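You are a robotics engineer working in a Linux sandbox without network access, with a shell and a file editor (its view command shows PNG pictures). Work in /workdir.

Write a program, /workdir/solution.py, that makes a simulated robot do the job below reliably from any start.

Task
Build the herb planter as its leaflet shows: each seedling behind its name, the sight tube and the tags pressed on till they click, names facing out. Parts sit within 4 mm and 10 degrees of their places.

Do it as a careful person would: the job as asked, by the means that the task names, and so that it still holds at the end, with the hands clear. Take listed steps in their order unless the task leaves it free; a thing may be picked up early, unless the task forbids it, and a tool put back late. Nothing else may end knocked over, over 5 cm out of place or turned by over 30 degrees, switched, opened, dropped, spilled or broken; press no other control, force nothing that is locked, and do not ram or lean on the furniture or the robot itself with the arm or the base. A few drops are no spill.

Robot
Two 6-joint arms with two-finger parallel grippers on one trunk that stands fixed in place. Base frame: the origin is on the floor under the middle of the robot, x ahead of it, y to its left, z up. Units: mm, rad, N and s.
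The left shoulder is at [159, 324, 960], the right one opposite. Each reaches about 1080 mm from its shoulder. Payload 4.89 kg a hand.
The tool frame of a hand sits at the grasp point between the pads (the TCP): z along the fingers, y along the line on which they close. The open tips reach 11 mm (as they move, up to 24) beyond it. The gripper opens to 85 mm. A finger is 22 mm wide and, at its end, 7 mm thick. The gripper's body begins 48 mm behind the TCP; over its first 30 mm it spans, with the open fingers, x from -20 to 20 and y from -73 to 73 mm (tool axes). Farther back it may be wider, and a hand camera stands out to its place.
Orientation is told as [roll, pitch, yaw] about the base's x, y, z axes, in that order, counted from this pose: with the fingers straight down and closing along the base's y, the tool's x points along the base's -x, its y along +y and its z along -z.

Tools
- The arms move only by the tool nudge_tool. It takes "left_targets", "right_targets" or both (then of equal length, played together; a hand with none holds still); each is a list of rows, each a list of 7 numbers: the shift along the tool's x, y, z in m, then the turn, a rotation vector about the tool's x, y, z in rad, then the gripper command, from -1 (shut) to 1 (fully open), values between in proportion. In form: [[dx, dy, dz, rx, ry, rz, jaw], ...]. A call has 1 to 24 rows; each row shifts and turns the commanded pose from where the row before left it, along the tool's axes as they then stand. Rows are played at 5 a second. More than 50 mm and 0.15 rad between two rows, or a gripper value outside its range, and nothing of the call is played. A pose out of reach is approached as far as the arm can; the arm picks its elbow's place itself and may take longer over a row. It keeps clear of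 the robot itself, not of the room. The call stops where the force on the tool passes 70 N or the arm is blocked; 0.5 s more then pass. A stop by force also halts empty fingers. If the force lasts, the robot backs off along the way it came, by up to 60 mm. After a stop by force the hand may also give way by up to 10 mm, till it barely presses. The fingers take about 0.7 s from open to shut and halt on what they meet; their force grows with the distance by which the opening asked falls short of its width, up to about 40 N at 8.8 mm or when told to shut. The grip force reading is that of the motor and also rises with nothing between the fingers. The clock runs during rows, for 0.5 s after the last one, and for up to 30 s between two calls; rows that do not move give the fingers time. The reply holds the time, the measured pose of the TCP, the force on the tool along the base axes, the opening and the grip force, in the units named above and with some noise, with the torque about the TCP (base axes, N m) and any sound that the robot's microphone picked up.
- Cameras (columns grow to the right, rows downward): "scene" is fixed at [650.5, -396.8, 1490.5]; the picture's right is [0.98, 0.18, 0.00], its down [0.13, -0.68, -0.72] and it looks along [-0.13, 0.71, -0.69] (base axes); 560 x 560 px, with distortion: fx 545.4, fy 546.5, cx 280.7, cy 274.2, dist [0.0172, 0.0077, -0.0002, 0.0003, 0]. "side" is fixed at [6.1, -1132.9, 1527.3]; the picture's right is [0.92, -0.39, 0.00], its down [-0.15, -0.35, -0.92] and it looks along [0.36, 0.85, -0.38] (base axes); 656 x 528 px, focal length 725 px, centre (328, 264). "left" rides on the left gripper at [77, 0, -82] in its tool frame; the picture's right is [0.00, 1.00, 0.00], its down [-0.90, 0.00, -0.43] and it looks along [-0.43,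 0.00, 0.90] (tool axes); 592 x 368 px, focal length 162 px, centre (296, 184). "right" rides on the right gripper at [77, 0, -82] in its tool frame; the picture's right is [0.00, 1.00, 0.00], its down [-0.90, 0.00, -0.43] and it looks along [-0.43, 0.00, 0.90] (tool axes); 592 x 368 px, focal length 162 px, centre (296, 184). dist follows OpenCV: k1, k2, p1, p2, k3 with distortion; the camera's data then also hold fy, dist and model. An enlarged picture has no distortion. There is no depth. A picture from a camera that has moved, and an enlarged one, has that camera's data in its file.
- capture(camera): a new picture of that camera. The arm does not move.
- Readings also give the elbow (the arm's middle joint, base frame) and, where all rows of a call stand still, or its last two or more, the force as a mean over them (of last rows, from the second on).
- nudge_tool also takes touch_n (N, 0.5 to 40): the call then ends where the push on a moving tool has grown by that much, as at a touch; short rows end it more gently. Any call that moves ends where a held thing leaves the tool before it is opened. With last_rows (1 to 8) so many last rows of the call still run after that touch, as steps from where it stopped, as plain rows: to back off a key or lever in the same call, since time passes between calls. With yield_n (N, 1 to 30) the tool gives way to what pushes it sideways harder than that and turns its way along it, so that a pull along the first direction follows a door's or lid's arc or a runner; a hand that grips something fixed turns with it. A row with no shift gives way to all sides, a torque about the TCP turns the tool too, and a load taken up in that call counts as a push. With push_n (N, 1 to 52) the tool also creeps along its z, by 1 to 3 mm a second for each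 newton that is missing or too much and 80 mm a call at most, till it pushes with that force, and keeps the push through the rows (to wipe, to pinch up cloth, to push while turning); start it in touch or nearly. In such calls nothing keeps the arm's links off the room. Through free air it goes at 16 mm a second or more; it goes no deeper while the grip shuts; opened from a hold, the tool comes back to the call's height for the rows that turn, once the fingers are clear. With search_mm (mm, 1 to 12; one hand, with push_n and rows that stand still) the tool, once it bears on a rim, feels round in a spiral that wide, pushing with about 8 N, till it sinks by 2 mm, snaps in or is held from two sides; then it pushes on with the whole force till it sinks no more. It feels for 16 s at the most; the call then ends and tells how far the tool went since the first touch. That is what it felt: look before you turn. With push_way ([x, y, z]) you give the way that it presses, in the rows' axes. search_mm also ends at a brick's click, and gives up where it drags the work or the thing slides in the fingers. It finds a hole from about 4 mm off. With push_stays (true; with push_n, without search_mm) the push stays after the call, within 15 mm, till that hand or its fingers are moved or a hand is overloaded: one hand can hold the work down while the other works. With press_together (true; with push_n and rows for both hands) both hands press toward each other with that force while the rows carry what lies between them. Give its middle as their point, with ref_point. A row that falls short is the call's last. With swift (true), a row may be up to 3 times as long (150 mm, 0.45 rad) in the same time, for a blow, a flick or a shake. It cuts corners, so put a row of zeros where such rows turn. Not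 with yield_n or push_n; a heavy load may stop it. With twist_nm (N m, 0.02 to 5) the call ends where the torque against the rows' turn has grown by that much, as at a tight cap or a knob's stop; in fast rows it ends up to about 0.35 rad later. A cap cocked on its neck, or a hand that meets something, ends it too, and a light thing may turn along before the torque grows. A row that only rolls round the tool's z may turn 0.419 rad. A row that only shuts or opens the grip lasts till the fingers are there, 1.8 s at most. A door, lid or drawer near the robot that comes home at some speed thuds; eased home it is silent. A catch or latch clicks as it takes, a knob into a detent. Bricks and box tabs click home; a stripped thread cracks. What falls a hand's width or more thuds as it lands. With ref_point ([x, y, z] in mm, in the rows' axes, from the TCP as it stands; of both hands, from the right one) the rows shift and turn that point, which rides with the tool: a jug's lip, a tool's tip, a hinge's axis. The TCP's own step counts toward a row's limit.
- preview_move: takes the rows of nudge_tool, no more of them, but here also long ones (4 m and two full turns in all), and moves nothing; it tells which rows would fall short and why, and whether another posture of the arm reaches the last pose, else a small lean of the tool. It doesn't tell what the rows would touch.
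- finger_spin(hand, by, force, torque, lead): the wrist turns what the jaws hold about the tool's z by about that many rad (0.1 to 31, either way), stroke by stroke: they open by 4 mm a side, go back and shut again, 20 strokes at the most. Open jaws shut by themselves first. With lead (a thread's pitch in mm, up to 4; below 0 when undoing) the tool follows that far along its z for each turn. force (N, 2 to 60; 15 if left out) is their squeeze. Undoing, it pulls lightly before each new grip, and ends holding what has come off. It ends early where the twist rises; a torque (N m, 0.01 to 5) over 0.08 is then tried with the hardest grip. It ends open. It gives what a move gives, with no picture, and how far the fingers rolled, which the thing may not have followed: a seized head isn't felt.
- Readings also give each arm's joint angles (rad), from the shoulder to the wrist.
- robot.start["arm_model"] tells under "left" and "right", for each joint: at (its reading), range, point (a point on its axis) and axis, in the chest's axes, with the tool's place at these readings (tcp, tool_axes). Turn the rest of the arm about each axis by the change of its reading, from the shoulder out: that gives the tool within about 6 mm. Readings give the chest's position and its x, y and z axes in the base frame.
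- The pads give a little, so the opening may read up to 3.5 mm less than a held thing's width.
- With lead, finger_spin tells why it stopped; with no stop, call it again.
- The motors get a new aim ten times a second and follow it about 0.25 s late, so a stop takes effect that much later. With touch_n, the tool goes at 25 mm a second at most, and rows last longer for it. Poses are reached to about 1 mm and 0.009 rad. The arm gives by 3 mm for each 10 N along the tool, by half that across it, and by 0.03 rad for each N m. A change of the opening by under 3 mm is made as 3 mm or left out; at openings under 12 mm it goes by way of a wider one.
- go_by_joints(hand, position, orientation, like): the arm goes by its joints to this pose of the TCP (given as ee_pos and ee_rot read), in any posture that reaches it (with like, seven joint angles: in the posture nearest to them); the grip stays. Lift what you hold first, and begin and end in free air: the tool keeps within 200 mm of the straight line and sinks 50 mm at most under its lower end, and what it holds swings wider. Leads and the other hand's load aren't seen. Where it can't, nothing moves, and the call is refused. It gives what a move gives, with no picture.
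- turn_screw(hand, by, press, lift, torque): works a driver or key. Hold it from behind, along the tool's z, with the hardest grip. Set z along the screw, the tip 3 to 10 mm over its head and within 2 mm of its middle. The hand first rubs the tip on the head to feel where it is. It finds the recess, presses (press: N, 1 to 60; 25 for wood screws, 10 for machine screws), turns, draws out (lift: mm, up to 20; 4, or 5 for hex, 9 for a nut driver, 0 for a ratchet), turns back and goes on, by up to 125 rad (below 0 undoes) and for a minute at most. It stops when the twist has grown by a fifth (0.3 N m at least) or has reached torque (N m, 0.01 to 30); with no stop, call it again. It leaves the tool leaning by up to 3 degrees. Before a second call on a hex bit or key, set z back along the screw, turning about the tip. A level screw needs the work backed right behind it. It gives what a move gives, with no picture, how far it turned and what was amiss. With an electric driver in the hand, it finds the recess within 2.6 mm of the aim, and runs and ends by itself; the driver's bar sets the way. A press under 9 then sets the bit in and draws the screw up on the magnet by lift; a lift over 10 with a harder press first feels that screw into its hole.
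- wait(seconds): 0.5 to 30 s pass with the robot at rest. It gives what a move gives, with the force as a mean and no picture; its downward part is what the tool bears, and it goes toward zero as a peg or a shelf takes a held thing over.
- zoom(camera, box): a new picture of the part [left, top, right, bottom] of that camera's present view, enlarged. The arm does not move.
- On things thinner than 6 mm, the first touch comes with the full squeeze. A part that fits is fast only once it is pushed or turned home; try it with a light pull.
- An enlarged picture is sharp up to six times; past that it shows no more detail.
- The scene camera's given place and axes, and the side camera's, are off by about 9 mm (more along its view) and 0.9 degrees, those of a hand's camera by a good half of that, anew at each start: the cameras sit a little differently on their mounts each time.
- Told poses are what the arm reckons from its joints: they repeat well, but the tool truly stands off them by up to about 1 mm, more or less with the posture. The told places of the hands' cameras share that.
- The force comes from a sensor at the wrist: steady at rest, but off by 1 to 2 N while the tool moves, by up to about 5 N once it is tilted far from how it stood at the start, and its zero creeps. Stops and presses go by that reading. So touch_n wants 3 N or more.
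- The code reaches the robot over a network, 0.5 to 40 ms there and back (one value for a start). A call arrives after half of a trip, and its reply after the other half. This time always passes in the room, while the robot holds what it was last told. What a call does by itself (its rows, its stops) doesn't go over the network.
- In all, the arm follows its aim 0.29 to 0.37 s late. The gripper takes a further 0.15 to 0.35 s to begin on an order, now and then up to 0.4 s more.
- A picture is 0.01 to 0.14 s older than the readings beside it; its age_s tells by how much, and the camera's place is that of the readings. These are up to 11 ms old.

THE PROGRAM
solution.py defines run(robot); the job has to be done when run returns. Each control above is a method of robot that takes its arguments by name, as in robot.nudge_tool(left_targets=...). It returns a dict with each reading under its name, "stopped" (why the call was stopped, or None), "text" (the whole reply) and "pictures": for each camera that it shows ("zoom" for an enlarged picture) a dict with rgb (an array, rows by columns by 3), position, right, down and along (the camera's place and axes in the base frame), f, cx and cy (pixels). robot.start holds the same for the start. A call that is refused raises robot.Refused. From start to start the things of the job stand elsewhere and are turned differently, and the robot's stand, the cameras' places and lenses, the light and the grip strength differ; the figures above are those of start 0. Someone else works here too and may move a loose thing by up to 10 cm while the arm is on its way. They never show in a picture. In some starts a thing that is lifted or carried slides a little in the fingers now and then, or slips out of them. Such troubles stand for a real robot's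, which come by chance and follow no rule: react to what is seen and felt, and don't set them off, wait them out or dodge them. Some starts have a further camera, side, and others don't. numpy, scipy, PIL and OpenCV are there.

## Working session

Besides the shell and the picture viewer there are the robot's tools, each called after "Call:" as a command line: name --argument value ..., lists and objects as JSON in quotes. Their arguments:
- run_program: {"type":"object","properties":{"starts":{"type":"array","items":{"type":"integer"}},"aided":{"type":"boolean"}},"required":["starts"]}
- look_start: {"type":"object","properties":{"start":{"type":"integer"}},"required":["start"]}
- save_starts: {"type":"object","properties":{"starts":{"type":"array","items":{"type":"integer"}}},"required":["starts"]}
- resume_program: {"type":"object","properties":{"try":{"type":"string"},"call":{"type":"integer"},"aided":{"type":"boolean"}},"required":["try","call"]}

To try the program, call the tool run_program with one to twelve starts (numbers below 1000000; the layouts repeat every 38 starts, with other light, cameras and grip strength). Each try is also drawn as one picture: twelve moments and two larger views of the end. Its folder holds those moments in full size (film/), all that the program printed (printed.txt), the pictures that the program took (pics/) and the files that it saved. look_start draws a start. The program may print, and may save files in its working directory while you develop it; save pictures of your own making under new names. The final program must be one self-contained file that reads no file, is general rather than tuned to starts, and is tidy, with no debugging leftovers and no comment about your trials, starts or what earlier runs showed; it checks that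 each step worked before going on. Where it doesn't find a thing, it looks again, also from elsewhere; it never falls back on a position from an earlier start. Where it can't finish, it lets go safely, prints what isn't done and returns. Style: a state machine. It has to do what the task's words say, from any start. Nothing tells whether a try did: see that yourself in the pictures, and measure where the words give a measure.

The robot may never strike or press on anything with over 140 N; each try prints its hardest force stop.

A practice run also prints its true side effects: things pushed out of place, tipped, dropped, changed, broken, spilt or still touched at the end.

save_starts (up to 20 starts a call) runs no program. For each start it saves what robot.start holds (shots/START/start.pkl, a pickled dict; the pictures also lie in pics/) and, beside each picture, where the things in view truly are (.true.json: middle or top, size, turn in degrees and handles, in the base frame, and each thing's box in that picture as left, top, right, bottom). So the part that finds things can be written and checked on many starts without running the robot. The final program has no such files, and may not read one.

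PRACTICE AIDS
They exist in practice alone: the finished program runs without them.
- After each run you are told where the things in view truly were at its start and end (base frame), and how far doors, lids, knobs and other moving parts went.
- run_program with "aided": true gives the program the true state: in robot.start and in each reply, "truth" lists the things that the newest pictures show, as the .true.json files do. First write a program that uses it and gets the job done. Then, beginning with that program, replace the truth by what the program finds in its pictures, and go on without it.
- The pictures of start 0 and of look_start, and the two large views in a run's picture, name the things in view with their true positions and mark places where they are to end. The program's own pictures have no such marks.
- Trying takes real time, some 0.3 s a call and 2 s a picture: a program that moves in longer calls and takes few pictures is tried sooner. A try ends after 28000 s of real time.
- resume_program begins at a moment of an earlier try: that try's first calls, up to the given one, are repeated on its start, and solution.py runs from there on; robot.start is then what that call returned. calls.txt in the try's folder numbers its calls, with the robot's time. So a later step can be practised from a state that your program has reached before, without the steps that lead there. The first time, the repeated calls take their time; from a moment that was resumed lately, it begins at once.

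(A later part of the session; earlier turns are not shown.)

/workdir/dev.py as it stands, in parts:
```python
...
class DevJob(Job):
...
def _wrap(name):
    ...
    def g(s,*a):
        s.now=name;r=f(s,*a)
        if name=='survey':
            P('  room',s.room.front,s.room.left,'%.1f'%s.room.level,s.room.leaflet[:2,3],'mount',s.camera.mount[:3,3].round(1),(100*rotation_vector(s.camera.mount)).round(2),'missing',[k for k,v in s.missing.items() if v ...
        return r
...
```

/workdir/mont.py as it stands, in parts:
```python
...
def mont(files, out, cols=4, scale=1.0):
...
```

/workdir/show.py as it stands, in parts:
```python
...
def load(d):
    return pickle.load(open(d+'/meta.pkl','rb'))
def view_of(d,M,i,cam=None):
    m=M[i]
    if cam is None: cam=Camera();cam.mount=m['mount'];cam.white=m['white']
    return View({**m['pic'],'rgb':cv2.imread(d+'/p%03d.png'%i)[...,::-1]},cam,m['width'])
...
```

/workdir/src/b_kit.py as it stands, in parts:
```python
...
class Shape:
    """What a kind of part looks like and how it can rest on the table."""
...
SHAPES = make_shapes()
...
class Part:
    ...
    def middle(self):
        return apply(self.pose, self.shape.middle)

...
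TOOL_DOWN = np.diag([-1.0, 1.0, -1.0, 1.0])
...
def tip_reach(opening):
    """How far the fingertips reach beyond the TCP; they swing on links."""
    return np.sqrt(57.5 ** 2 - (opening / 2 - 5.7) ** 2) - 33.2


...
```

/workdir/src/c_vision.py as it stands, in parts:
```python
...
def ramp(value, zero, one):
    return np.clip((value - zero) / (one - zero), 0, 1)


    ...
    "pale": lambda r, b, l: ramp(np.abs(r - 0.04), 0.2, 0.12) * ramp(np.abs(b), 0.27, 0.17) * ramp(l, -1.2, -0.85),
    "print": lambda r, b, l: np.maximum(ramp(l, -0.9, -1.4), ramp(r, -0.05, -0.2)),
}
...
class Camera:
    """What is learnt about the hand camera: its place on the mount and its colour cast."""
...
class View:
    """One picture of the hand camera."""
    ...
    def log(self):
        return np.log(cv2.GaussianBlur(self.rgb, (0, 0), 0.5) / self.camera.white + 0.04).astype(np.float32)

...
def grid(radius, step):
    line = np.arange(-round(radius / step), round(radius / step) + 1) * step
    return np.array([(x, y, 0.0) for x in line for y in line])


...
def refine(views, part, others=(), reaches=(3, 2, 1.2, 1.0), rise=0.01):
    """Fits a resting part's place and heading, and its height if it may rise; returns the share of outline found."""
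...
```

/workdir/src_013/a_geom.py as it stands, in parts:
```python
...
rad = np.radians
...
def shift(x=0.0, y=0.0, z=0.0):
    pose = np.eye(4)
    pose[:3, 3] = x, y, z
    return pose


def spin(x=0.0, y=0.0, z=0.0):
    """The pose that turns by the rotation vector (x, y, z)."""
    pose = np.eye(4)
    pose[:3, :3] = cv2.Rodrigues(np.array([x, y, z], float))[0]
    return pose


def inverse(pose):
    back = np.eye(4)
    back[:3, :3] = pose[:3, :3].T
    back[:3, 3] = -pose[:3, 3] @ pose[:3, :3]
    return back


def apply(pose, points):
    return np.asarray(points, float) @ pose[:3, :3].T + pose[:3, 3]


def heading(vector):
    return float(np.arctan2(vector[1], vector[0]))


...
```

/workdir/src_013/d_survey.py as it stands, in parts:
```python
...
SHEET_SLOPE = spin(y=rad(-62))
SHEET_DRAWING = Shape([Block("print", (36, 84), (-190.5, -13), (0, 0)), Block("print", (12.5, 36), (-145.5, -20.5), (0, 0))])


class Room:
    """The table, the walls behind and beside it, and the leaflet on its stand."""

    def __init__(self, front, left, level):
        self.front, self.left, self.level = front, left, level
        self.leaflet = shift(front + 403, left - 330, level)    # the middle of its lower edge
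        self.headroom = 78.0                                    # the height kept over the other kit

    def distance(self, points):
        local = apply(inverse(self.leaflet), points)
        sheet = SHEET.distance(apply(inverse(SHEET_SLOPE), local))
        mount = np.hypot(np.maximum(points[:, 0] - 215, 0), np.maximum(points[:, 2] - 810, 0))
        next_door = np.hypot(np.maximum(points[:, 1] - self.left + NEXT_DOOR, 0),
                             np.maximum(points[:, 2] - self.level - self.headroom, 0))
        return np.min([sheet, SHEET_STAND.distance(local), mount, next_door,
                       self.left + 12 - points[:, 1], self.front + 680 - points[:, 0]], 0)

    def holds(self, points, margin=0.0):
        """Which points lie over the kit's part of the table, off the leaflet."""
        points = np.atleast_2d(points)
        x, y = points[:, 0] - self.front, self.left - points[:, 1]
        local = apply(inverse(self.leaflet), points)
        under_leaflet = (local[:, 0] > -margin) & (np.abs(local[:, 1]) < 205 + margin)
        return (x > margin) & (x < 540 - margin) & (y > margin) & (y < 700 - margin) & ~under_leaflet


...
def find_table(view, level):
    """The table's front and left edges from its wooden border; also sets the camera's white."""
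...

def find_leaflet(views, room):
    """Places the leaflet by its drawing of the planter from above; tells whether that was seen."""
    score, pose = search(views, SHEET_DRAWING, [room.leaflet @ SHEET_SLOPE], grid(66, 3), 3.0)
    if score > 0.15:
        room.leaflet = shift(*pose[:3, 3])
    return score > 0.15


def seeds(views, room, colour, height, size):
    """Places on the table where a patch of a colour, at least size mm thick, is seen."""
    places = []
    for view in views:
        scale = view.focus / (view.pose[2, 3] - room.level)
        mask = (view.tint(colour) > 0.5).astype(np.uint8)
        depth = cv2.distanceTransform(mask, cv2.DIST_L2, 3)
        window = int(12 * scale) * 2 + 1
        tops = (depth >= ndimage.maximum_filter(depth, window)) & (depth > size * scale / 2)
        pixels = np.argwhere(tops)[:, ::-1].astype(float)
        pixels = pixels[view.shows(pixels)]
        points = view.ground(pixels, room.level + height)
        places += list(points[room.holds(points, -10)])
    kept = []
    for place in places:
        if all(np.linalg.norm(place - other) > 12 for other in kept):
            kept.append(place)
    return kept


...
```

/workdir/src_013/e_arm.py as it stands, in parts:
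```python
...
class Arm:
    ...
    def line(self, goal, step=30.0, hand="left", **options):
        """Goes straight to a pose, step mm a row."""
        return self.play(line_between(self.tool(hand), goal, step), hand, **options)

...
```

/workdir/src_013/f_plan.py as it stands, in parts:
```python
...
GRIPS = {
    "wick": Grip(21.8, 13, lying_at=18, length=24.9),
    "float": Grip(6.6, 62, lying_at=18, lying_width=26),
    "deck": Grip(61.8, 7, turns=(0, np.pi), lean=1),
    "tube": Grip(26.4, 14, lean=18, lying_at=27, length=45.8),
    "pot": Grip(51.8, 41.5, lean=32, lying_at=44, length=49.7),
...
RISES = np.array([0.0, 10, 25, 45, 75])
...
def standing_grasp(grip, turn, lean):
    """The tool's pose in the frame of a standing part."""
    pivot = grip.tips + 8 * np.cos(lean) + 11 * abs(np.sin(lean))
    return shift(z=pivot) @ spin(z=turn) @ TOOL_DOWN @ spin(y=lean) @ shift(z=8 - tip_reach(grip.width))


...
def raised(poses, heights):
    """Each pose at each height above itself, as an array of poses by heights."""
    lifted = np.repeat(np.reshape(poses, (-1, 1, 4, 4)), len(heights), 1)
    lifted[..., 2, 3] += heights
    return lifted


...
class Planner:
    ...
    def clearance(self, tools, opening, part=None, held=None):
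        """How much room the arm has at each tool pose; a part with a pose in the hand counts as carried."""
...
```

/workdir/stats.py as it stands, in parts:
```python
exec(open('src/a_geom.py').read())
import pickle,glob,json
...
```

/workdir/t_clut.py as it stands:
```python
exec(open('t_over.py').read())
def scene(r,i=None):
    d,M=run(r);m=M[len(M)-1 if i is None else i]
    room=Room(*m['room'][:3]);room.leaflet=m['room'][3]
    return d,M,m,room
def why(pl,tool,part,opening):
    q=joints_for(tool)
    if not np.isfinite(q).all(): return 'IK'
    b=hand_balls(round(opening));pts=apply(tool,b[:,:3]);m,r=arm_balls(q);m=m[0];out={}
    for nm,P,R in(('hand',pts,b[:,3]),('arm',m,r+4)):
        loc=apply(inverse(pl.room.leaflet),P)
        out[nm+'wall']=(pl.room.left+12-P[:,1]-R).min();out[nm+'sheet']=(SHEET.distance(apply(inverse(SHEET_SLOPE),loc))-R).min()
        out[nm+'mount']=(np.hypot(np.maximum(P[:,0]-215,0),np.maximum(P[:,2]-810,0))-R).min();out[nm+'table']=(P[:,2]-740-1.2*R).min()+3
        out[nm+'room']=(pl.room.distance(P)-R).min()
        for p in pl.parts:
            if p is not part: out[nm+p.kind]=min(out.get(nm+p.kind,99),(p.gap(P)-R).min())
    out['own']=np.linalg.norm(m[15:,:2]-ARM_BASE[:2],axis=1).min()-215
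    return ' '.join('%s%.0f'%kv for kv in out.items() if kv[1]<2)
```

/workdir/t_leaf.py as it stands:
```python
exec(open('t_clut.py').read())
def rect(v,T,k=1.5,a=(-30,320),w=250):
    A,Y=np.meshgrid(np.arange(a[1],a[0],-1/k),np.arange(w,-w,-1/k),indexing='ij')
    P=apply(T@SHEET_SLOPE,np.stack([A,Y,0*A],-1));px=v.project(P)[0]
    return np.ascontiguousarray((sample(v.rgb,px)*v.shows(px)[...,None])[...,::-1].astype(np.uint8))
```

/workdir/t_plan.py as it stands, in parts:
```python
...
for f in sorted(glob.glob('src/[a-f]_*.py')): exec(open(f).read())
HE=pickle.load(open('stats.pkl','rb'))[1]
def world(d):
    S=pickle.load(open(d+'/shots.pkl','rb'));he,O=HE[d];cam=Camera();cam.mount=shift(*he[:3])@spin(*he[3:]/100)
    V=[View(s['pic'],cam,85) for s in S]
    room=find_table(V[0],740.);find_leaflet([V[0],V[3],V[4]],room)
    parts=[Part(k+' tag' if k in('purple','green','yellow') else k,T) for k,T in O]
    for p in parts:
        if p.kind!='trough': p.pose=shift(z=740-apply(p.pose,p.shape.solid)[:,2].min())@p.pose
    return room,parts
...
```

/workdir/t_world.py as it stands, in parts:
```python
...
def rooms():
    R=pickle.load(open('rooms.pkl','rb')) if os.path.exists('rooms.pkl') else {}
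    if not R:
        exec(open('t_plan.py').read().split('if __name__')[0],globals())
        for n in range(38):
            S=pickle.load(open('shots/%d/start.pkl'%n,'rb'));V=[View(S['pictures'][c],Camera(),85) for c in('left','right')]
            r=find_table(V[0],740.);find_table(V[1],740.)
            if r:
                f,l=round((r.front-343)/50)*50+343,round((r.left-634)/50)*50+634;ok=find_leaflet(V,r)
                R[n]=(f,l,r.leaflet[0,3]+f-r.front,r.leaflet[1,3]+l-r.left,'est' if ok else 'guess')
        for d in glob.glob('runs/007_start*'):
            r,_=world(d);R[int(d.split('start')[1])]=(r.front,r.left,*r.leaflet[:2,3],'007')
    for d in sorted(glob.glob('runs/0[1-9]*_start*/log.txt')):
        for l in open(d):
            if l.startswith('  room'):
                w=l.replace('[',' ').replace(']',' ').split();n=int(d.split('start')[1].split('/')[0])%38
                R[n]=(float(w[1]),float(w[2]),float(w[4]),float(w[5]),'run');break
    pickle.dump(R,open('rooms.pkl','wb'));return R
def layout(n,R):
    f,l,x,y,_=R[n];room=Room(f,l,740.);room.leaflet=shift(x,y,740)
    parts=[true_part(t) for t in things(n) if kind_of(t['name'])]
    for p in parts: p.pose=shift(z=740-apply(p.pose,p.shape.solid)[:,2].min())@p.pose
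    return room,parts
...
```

View /workdir/v/a.png

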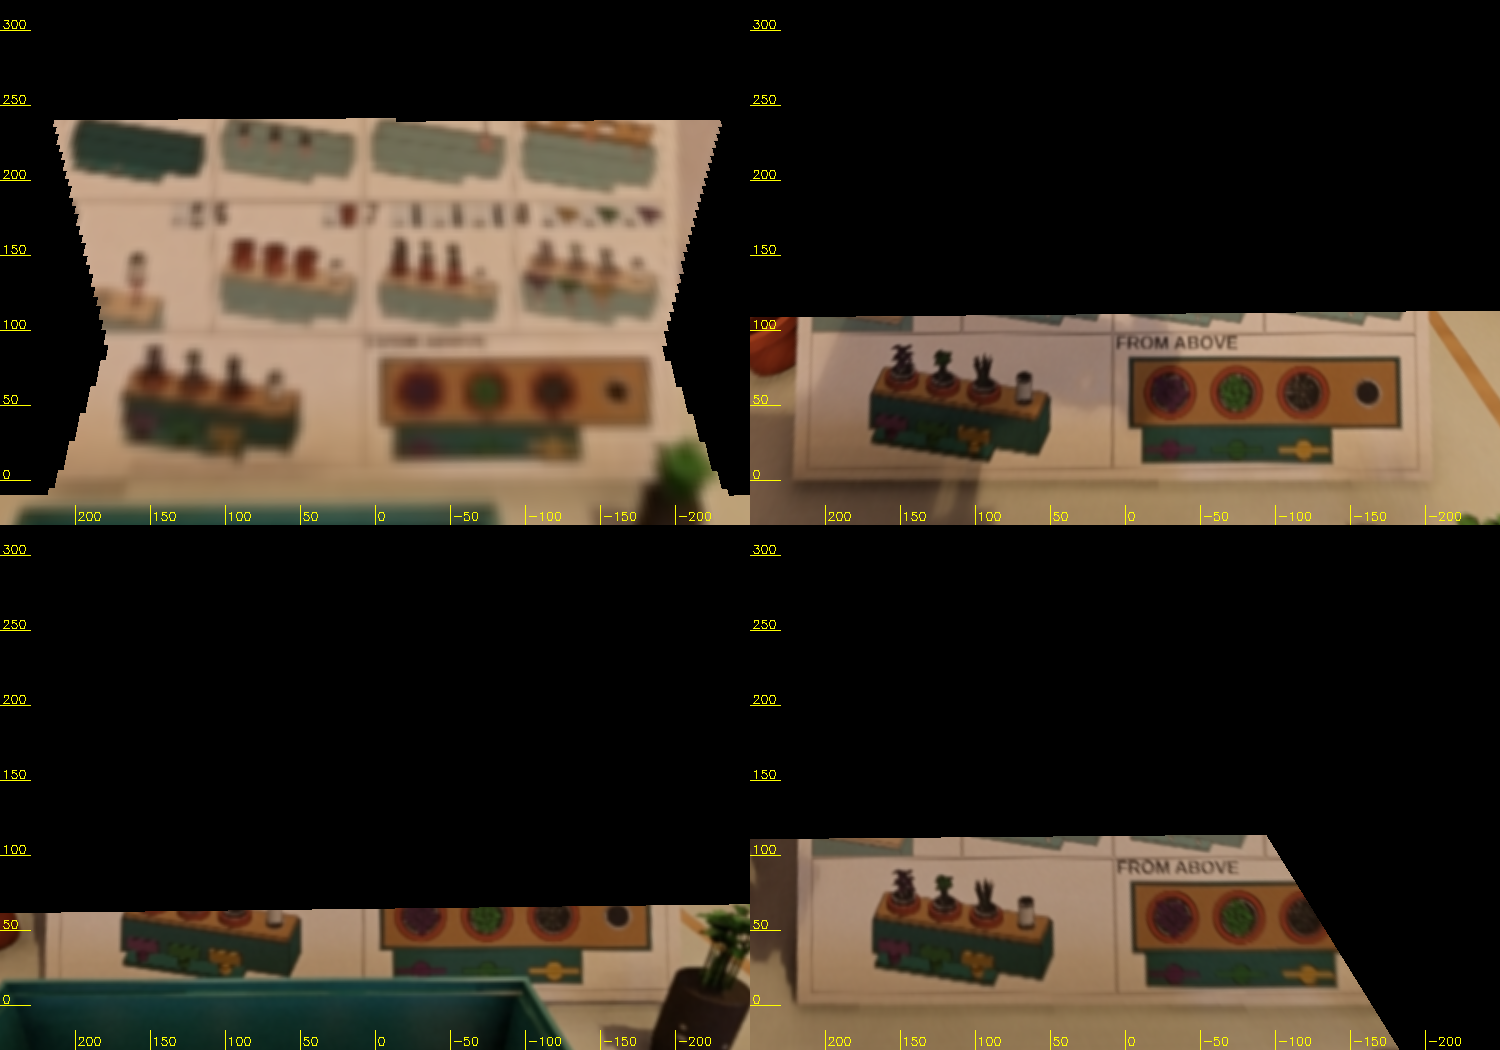

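```bash
cd /workdir && python3 - <<'E'
s=open('src/d_survey.py').read()
i=s.index('SHEET_DRAWING =');j=s.index('class Room')
s=s[:i]+'''SHEET_DRAWINGS = Shape([    # the planter from above, its shelf, and the planter from the front
    Flat("print", (36, -191), (82, -191), (82, -11), (36, -11)),
    Flat("print", (12, -146), (36, -146), (36, -19), (12, -19)),
    Flat("print", (62, 162), (75, 150), (58, 40), (27, 41), (14, 50), (14, 82), (25, 160)),
], round_=False)


'''+s[j:]
i=s.index('def find_leaflet');j=s.index('def seeds')
s=s[:i]+'''def find_leaflet(views, room):
    """Places the leaflet by the drawings along its lower edge; tells whether they were seen."""
    poses = [room.leaflet @ spin(z=rad(a)) @ SHEET_SLOPE for a in range(-6, 7, 2)]
    score, pose = search(views, SHEET_DRAWINGS, poses, grid(75, 5), 4.0)
    sheet = Part("leaflet", pose)
    refine(views, sheet, (), (6, 4, 2.5, 1.6))
    if score > 0.3:
        room.leaflet = sheet.pose @ inverse(SHEET_SLOPE)
    return score > 0.3


'''+s[j:]
s=s.replace("SHEET_DRAWINGS = Shape([","SHAPES[\"leaflet\"] = Shape([").replace("search(views, SHEET_DRAWINGS,","search(views, SHAPES[\"leaflet\"],")
s=s.replace("shift(front + 403, left - 330, level)","shift(front + 400, left - 335, level)")
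open('src/d_survey.py','w').write(s)
s=open('src/a_geom.py').read()
s+='''

class Flat:
    """A convex patch of print, given by its (x, y) corners."""

    def __init__(self, colour, *corners):
        self.colour, self.vertices = colour, np.c_[np.array(corners, float), np.zeros(len(corners))]

    def skin(self):
        return self.vertices
'''
open('src/a_geom.py','w').write(s)
s=open('src/c_vision.py').read()
s=s.replace('''np.maximum(ramp(l, -0.9, -1.4), ramp(r, -0.05, -0.2)),''','''np.max([ramp(l, -0.8, -1.2), ramp(r, -0.03, -0.15), ramp(b, -0.2, -0.4)], 0),''')
open('src/c_vision.py','w').write(s)
E
cat > /tmp/t.py <<'E'
exec(open('t_leaf.py').read())
ims=[];seen=set()
HE=pickle.load(open('stats.pkl','rb'))[1]
_s=search
def search(*a,**k):
    r=_s(*a,**k);print('%.2f'%r[0],end=' ');return r
R=pickle.load(open('rooms.pkl','rb'))
for d in sorted(glob.glob('runs/01[23]*'))+sorted(glob.glob('runs/007*')):
    n=int(d.split('start')[1])
    if n in seen: continue
    seen.add(n)
    if '007' in d:
        S=pickle.load(open(d+'/shots.pkl','rb'));he,O=HE[d];cam=Camera();cam.mount=shift(*he[:3])@spin(*he[3:]/100)
        V=[View(s['pic'],cam,85) for s in S][:5];room=find_table(V[0],740.)
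    else:
        M=load(d);cam=view_of(d,M,12).camera;V=[view_of(d,M,i,cam) for i in range(7)];room=Room(*M[12]['room'][:3])
    ok=find_leaflet(V,room);print(n,ok,(room.leaflet[:2,3]-(room.front,room.left)).round(1),'%.1f'%np.degrees(heading(room.leaflet[:3,0])))
    R[n]=(room.front,room.left,*room.leaflet[:2,3],heading(room.leaflet[:3,0]))
    I=[rect(v,room.leaflet,0.75,(-15,110),235) for v in V];im=max(I[1:],key=lambda i:(i.sum(2)>0).sum()).copy()
    for x in(19,334): cv2.line(im,(x,0),(x,20),(255,0,255));cv2.line(im,(x,70),(x,93),(255,0,255))
    cv2.line(im,(0,82),(30,82),(255,0,255));cv2.line(im,(320,82),(352,82),(255,0,255));cv2.putText(im,str(n),(170,14),0,.5,(0,255,255));ims.append(im)
mont(ims,'v/a.png',4,1.1);pickle.dump(R,open('rooms.pkl','wb'))
E
python3 -W ignore /tmp/t.py
```

```text
0.48 2 True [ 400.1 -347.8] 0.7
0.66 3 True [ 399.7 -370.1] -0.0
0.59 31 True [ 412.6 -301.8] -0.4
0.71 7 True [ 400.3 -338.8] -0.1
0.88 0 True [ 395.6 -300.1] -1.2
0.78 1 True [ 404.7 -338.5] 0.2
0.42 4 True [ 400.6 -395. ] 3.7
0.71 6 True [ 402.5 -303. ] 0.4
0.66 8 True [ 403.3 -338.8] 0.2
0.68 9 True [ 408.9 -375.4] 0.1
0.62 10 True [ 403.2 -312.3] -0.1
0.66 14 True [ 404.1 -359.1] 1.5
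0.52 15 True [ 373.4 -337.8] 1.0
0.68 18 True [ 402.1 -340.3] 2.1
0.51 21 True [ 401.8 -339. ] -0.0
0.40 23 True [ 421.5 -325.3] -0.1
0.65 27 True [ 400.1 -342.7] 0.5
0.41 5 True [ 396.8 -364.4] 1.1
```

View /workdir/v/a.png

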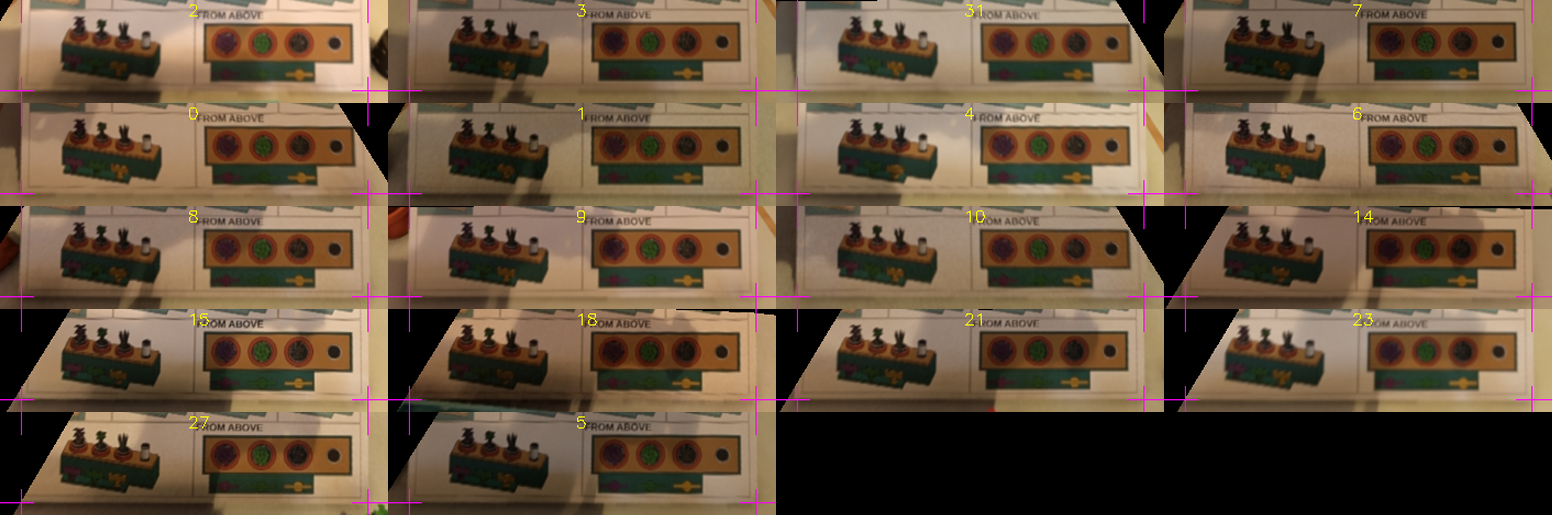

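```bash
cd /workdir && sed -i 's/grid(75, 5), 4.0)/grid(90, 5), 4.0)/; s/if score > 0.3:/if score > 0.24:/; s/return score > 0.3$/return score > 0.24/; s/left - 335, level/left - 345, level/' src/d_survey.py && python3 - <<'E'
s=open('/workdir/t_world.py').read()
s=s.replace("f,l,x,y,_=R[n];room=Room(f,l,740.);room.leaflet=shift(x,y,740)","f,l,x,y,a=R[n];room=Room(f,l,740.);room.leaflet=shift(x,y,740)@spin(z=0 if isinstance(a,str) else a)")
s=s.replace("glob.glob('runs/0[1-9]*_start*/log.txt')):","[f for f in glob.glob('runs/0*_start*/log.txt') if f>'runs/014']):").replace("float(w[5]),'run')","float(w[5]),rad(float(w[6])))")
open('/workdir/t_world.py','w').write(s)
s=open('/workdir/dev.py').read()
s=s.replace("s.room.leaflet[:2,3],'mount'","s.room.leaflet[:2,3].round(1),'%.1f'%np.degrees(heading(s.room.leaflet[:3,0])),'mount'")
open('/workdir/dev.py','w').write(s)
E
cat > /tmp/t.py <<'E'
exec(open('t_world.py').read().split("if __name__=='__main__':\n  R")[0])
R=rooms();g=GRIPS['pot']
for n in(0,2,4,8,9,14,15,21,19,35,36):
    room,parts=layout(n,R)
    p=max([q for q in parts if q.kind=='pot'],key=lambda q:q.middle[0]);pl=Planner(room,[q for q in parts if q.kind=='trough'])
    loc=apply(inverse(room.leaflet),p.middle);print(n,R[n][4] if isinstance(R[n][4],str) else '','behind %.0f side %.0f wall %.0f'%(loc[0],loc[1]-210,room.left+16-p.middle[1]))
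    for rolls in([0],[-12,12]):
        W=[(t,l,r,p.pose@shift(z=45)@spin(z=t)@spin(x=rad(r))@spin(z=-t)@shift(z=-45)@standing_grasp(g,t,l)) for t in np.arange(72)*np.pi/36 for l in rad(np.arange(-80,81,4)) for r in rolls]
        c=pl.clearance(np.array([w[3] for w in W]),g.width+7,p)
        for i in np.argsort(-c)[:3:2]: print('   %.1f'%c[i],'hd',np.degrees(heading(W[i][3][:3,2])).round(),'lean',np.degrees(W[i][1]).round(),W[i][2],pl.clearance(raised(W[i][3],RISES),g.width+7,p).round(1),why(pl,W[i][3],p,g.width+7))
E
python3 -W ignore /tmp/t.py
```

```text
0  behind -9 side 62 wall 44
   10.0 hd 56.0 lean 56.0 0 [[10. 10. 10. 10. 10.]] 
   9.5 hd 61.0 lean 44.0 0 [[ 9.5 11.4 11.4 11.4 11.4]] 
   16.1 hd 95.0 lean 36.0 12 [[16.1 16.1 16.1 16.1 16.1]] 
   16.0 hd 80.0 lean 36.0 12 [[16. 16. 16. 16. 16.]] 
2  behind 137 side 78 wall 74
   -5.0 hd 16.0 lean -76.0 0 [[ -5.   -5.  -11.2 -10.8 -39.7]] handsheet0 handtable-16 handroom0 armwall-40 armtable-68 armroom-40 armtrough-2
   -6.7 hd 21.0 lean -68.0 0 [[ -6.7 -21.2 -16.2 -20.7 -20.7]] handsheet-7 handroom-7 armwall-21 armtable-30 armroom-21 armtrough-22
   -5.0 hd 19.0 lean 80.0 12 [[ -5.  -10.3  -9.2  -9.8 -11. ]] handsheet-3 handroom-3 armwall-33 armtable-89 armroom-33 armtrough-12
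   -5.0 hd 19.0 lean -80.0 -12 [[ -5.  -10.3  -9.2  -9.8 -11. ]] handsheet-3 handtable-24 handroom-3 armwall-33 armtable-89 armroom-33 armtrough-12
4  behind 23 side 98 wall 102
   25.0 hd 27.0 lean -56.0 0 [[25. 25. 25. 25. 25.]] 
   25.0 hd 32.0 lean -60.0 0 [[25. 25. 25. 25. 25.]] 
   25.0 hd 28.0 lean -52.0 -12 [[25. 25. 25. 25. 25.]] 
   25.0 hd 41.0 lean -28.0 -12 [[25. 25. 25. 25. 25.]] 
8  behind 34 side 69 wall 76
   2.6 hd 83.0 lean -28.0 0 [[ 2.6  4.1  1.   1.1 10.8]] 
   1.8 hd 78.0 lean 32.0 0 [[ 1.8 -2.9 -9.  -3.1  8.5]] handsheet2 handroom2
   10.8 hd 72.0 lean 28.0 12 [[10.8 10.8 11.9 16.9 17. ]] 
   9.3 hd 72.0 lean -28.0 -12 [[ 9.3 10.8 11.9 16.9 17. ]] 
9  behind 84 side 80 wall 101
   6.1 hd 45.0 lean 24.0 0 [[ 6.1  4.9 -2.2 -6.   1. ]] 
   4.7 hd 60.0 lean -20.0 0 [[4.7 5.5 7.3 7.3 5. ]] 
   9.8 hd 39.0 lean -28.0 -12 [[ 9.8  6.8  4.9  5.1 11.1]] 
   9.6 hd 45.0 lean -24.0 -12 [[ 9.6 11.8 11.8 11.8 11.8]] 
14  behind 75 side 78 wall 85
   -0.1 hd 49.0 lean 36.0 0 [[-0.1 -4.8 -9.8 -8.8 -2.4]] handsheet-0 handroom-0
   -1.0 hd 49.0 lean 40.0 0 [[-1.  -5.7 -9.8 -9.4 -2.8]] handsheet-1 handroom-1
   4.6 hd 51.0 lean 32.0 12 [[ 4.6  2.9 -0.2  0.   5.1]] 
   0.9 hd 58.0 lean -28.0 -12 [[0.9 4.1 4.2 4.2 4.2]] handsheet1 handroom1
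15  behind 63 side 67 wall 76
   2.5 hd 57.0 lean 20.0 0 [[ 2.5  0.9 -6.1 -7.2  0.1]] 
   0.8 hd 57.0 lean 24.0 0 [[ 0.8 -0.8 -7.9 -7.9 -2.6]] handsheet1 handroom1
   8.5 hd 52.0 lean -20.0 -12 [[8.5 8.5 8.5 8.5 8.5]] 
   6.1 hd 52.0 lean -24.0 -12 [[ 6.1  3.7  3.1  4.5 12.6]] 
21  behind 32 side 64 wall 81
   8.6 hd 21.0 lean -60.0 0 [[8.6 8.6 8.6 8.6 8.6]] 
   8.3 hd 81.0 lean 20.0 0 [[ 8.3  6.3  5.9  7.1 15.5]] 
   20.2 hd 66.0 lean 20.0 12 [[20.2 20.3 21.8 21.8 21.8]] 
   16.2 hd 61.0 lean -20.0 -12 [[16.2 16.9 19.  19.  19. ]] 
19 est behind 96 side 62 wall 74
   -4.6 hd 35.0 lean 48.0 0 [[-4.6 -6.3 -8.9 -7.4 -8.3]] handsheet-5 handroom-5
   -5.9 hd 35.0 lean -44.0 0 [[-5.9 -5.6 -9.5 -8.6 -9.5]] handsheet-6 handroom-6 armwall0 armroom0
   -2.7 hd 34.0 lean -48.0 -12 [[-2.7 -6.7 -6.6 -7.8 -6.4]] handsheet-3 handroom-3
   -4.0 hd 33.0 lean 44.0 12 [[-4.  -6.7 -6.9 -7.8 -6.6]] handsheet-2 handroom-2 armwall-4 armroom-4
35 est behind 119 side 75 wall 58
   -5.0 hd 18.0 lean -76.0 0 [[ -5.   -8.6  -8.7  -8.3 -38.7]] handsheet-4 handtable-16 handroom-4 armwall-39 armtable-68 armroom-39
   -5.4 hd 23.0 lean -64.0 0 [[ -5.4  -5.  -19.6 -19.6 -19.6]] handsheet-5 handroom-5 armwall-20 armtable-10 armroom-20
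   -5.0 hd 19.0 lean -64.0 12 [[ -5.   -7.8 -30.5 -30.5 -30.5]] handsheet-3 handroom-3 armwall-31 armtable-13 armroom-31
   -5.0 hd 19.0 lean 64.0 -12 [[ -5.   -7.8 -30.5 -30.5 -30.5]] handsheet-3 handroom-3 armwall-31 armtable-13 armroom-31
36 est behind 46 side 63 wall 76
   3.2 hd 72.0 lean -20.0 0 [[ 3.2  2.4 -3.2 -3.3  5.9]] 
   2.1 hd 67.0 lean 20.0 0 [[ 2.1 -2.6 -7.4 -3.6  5.5]] 
   12.3 hd 62.0 lean 20.0 12 [[12.3 15.7 15.7 15.7 15.7]] 
   12.3 hd 57.0 lean 20.0 12 [[12.3 12.2 12.5 12.6 12.6]] 
```

```bash
cd /workdir && cat > /tmp/t.py <<'E'
exec(open('t_world.py').read().split("if __name__=='__main__':\n  R")[0])
R=rooms();g=GRIPS['pot']
def skew(g,t,l,r,w):
    # closing line tilted by r about the horizontal, then lean about it
    return shift(z=44)@spin(z=t)@spin(x=r)@TOOL_DOWN@spin(y=l)@shift(z=12-tip_reach(w))
for n in(2,14,19,35,8):
    room,parts=layout(n,R)
    p=max([q for q in parts if q.kind=='pot'],key=lambda q:q.middle[0]);pl=Planner(room,[q for q in parts if q.kind=='trough'])
    loc=apply(inverse(room.leaflet),p.middle);print(n,R[n][4] if isinstance(R[n][4],str) else '','behind %.0f side %.0f wall %.0f'%(loc[0],loc[1]-210,room.left+16-p.middle[1]))
    for r0 in(15,25,35,45,60):
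        W=[(t,l,r,p.pose@skew(g,t,l,rad(r),52)) for t in np.arange(48)*np.pi/24 for l in rad(np.arange(-60,61,4)) for r in(r0,-r0)]
        c=pl.clearance(np.array([w[3] for w in W]),g.width+7,p)
        for i in np.argsort(-c)[:1]:
            T=W[i][3];fw=np.array([shift(-0.7*h,0,0.7*h)@T for h in RISES]);ax=np.array([T@shift(z=-h) for h in RISES])
            print('   r%d %.1f'%(W[i][2],c[i]),'hd',np.degrees(heading(T[:3,2])).round(),'tilt',np.degrees(np.arccos(-T[2,2])).round(),'lean',np.degrees(W[i][1]).round(),'up',pl.clearance(raised(T,RISES),g.width+7,p).round().min(),'fwd',pl.clearance(fw,g.width+7,p).round().min(),'axis',pl.clearance(ax,g.width+7,p).round().min(),why(pl,T,p,g.width+7))
E
python3 -W ignore /tmp/t.py
```

```text
2  behind 137 side 78 wall 74
   r15 -9.7 hd 18.0 tilt 61.0 lean 60.0 up -33.0 fwd -32.0 axis -20.0 armwall-33 armtable-9 armroom-33 armtrough-10
   r25 -8.1 hd 18.0 tilt 60.0 lean 56.0 up -33.0 fwd -32.0 axis -26.0 handsheet-0 handroom-0 armwall-33 armtable-2 armroom-33 armtrough-8
   r35 -5.6 hd 22.0 tilt 66.0 lean -60.0 up -26.0 fwd -21.0 axis -21.0 handsheet-6 handroom-6 armwall-19 armtable-32 armroom-19 armtrough-26
   r45 -6.1 hd 18.0 tilt 69.0 lean -60.0 up -31.0 fwd -28.0 axis -7.0 handsheet-6 handroom-6 armwall-31 armtable-48 armroom-31 armtrough-13
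   r60 -7.4 hd 15.0 tilt 72.0 lean -52.0 up -42.0 fwd -14.0 axis -12.0 handsheet-7 handtable0 handroom-7 armwall-42 armtable-61 armroom-42 armtrough-1
14  behind 75 side 78 wall 85
   r15 0.4 hd 47.0 tilt 39.0 lean 36.0 up -3.0 fwd -2.0 axis -9.0 handsheet0 handroom0
   r25 3.9 hd 44.0 tilt 43.0 lean 36.0 up 4.0 fwd 4.0 axis -3.0 
   r35 5.1 hd 39.0 tilt 46.0 lean 32.0 up 5.0 fwd 5.0 axis 5.0 
   r45 6.1 hd 36.0 tilt 51.0 lean 28.0 up 6.0 fwd 6.0 axis 6.0 
   r60 -5.0 hd 24.0 tilt 60.0 lean -4.0 up -16.0 fwd -16.0 axis -8.0 armwall-16 armtable-4 armroom-16 armtrough0
19 est behind 96 side 62 wall 74
   r15 -6.2 hd 29.0 tilt 54.0 lean -52.0 up -10.0 fwd -10.0 axis -10.0 handsheet-6 handroom-6 armwall-6 armroom-6
   r-25 -5.4 hd 29.0 tilt 56.0 lean -52.0 up -10.0 fwd -9.0 axis -10.0 handsheet-5 handroom-5 armwall-4 armroom-4
   r35 -6.4 hd 32.0 tilt 48.0 lean 36.0 up -7.0 fwd -7.0 axis -8.0 handsheet-6 handroom-6 armwall-3 armroom-3
   r-45 -5.0 hd 19.0 tilt 59.0 lean -44.0 up -32.0 fwd -32.0 axis -29.0 handsheet-1 handroom-1 armwall-32 armtable-2 armroom-32
   r60 -5.0 hd 27.0 tilt 60.0 lean 8.0 up -8.0 fwd -7.0 axis -5.0 handsheet-4 handroom-4 armwall-8 armtable-6 armroom-8
35 est behind 119 side 75 wall 58
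   r15 -5.0 hd 19.0 tilt 61.0 lean -60.0 up -33.0 fwd -31.0 axis -18.0 handsheet-2 handroom-2 armwall-33 armtable-9 armroom-33
   r25 -5.0 hd 19.0 tilt 63.0 lean 60.0 up -32.0 fwd -29.0 axis -8.0 handsheet-4 handroom-4 armwall-32 armtable-18 armroom-32
   r35 -5.0 hd 20.0 tilt 60.0 lean -52.0 up -31.0 fwd -30.0 axis -23.0 handsheet-1 handroom-1 armwall-31 armtable-2 armroom-31
   r45 -8.0 hd 17.0 tilt 59.0 lean -44.0 up -39.0 fwd -38.0 axis -36.0 handsheet-4 handroom-4 armwall-39 armtable-1 armroom-39
   r60 -9.5 hd 15.0 tilt 72.0 lean -52.0 up -49.0 fwd -19.0 axis -17.0 handwall-6 handsheet-7 handtable0 handroom-7 armwall-49 armtable-60 armroom-49
8  behind 34 side 69 wall 76
   r15 9.2 hd 70.0 tilt 31.0 lean 28.0 up 9.0 fwd 9.0 axis 3.0 
   r25 14.2 hd 57.0 tilt 37.0 lean 28.0 up 14.0 fwd 14.0 axis 13.0 
   r35 21.8 hd 48.0 tilt 44.0 lean 28.0 up 22.0 fwd 22.0 axis 22.0 
   r45 25.0 hd 45.0 tilt 50.0 lean 24.0 up 25.0 fwd 25.0 axis 25.0 
   r60 -5.0 hd 36.0 tilt 70.0 lean -48.0 up -5.0 fwd -5.0 axis -5.0 handsheet0 handtable1 handroom0 armtable-53 armtrough-12
```

```bash
cd /workdir && ls && wc -l src/*.py && cat build.py
```

```text
base.py
build.py
dev.py
dims.pkl
dims.py
leaf.py
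lg.sh
mont.py
pics
plotc.py
probe.py
probe2.py
rect.py
replay.py
rooms.pkl
runs
shots
show.py
solution.py
src
src_013
start0
stats.pkl
stats.py
t_clut.py
t_hand.py
t_ik.py
t_leaf.py
t_over.py
t_plan.py
t_slip.py
t_survey.py
t_why.py
t_world.py
truth.py
v
  106 src/a_geom.py
  139 src/b_kit.py
  384 src/c_vision.py
  216 src/d_survey.py
  132 src/e_arm.py
  262 src/f_plan.py
  381 src/g_job.py
 1620 total
import sys,glob
files=sorted(glob.glob('src/[a-%s]_*.py'%sys.argv[1]))+sys.argv[2:]
open('solution.py','w').write('\n\n'.join(open(f).read().strip('\n')+'\n' for f in files))
compile(open('solution.py').read(),'solution.py','exec')
```

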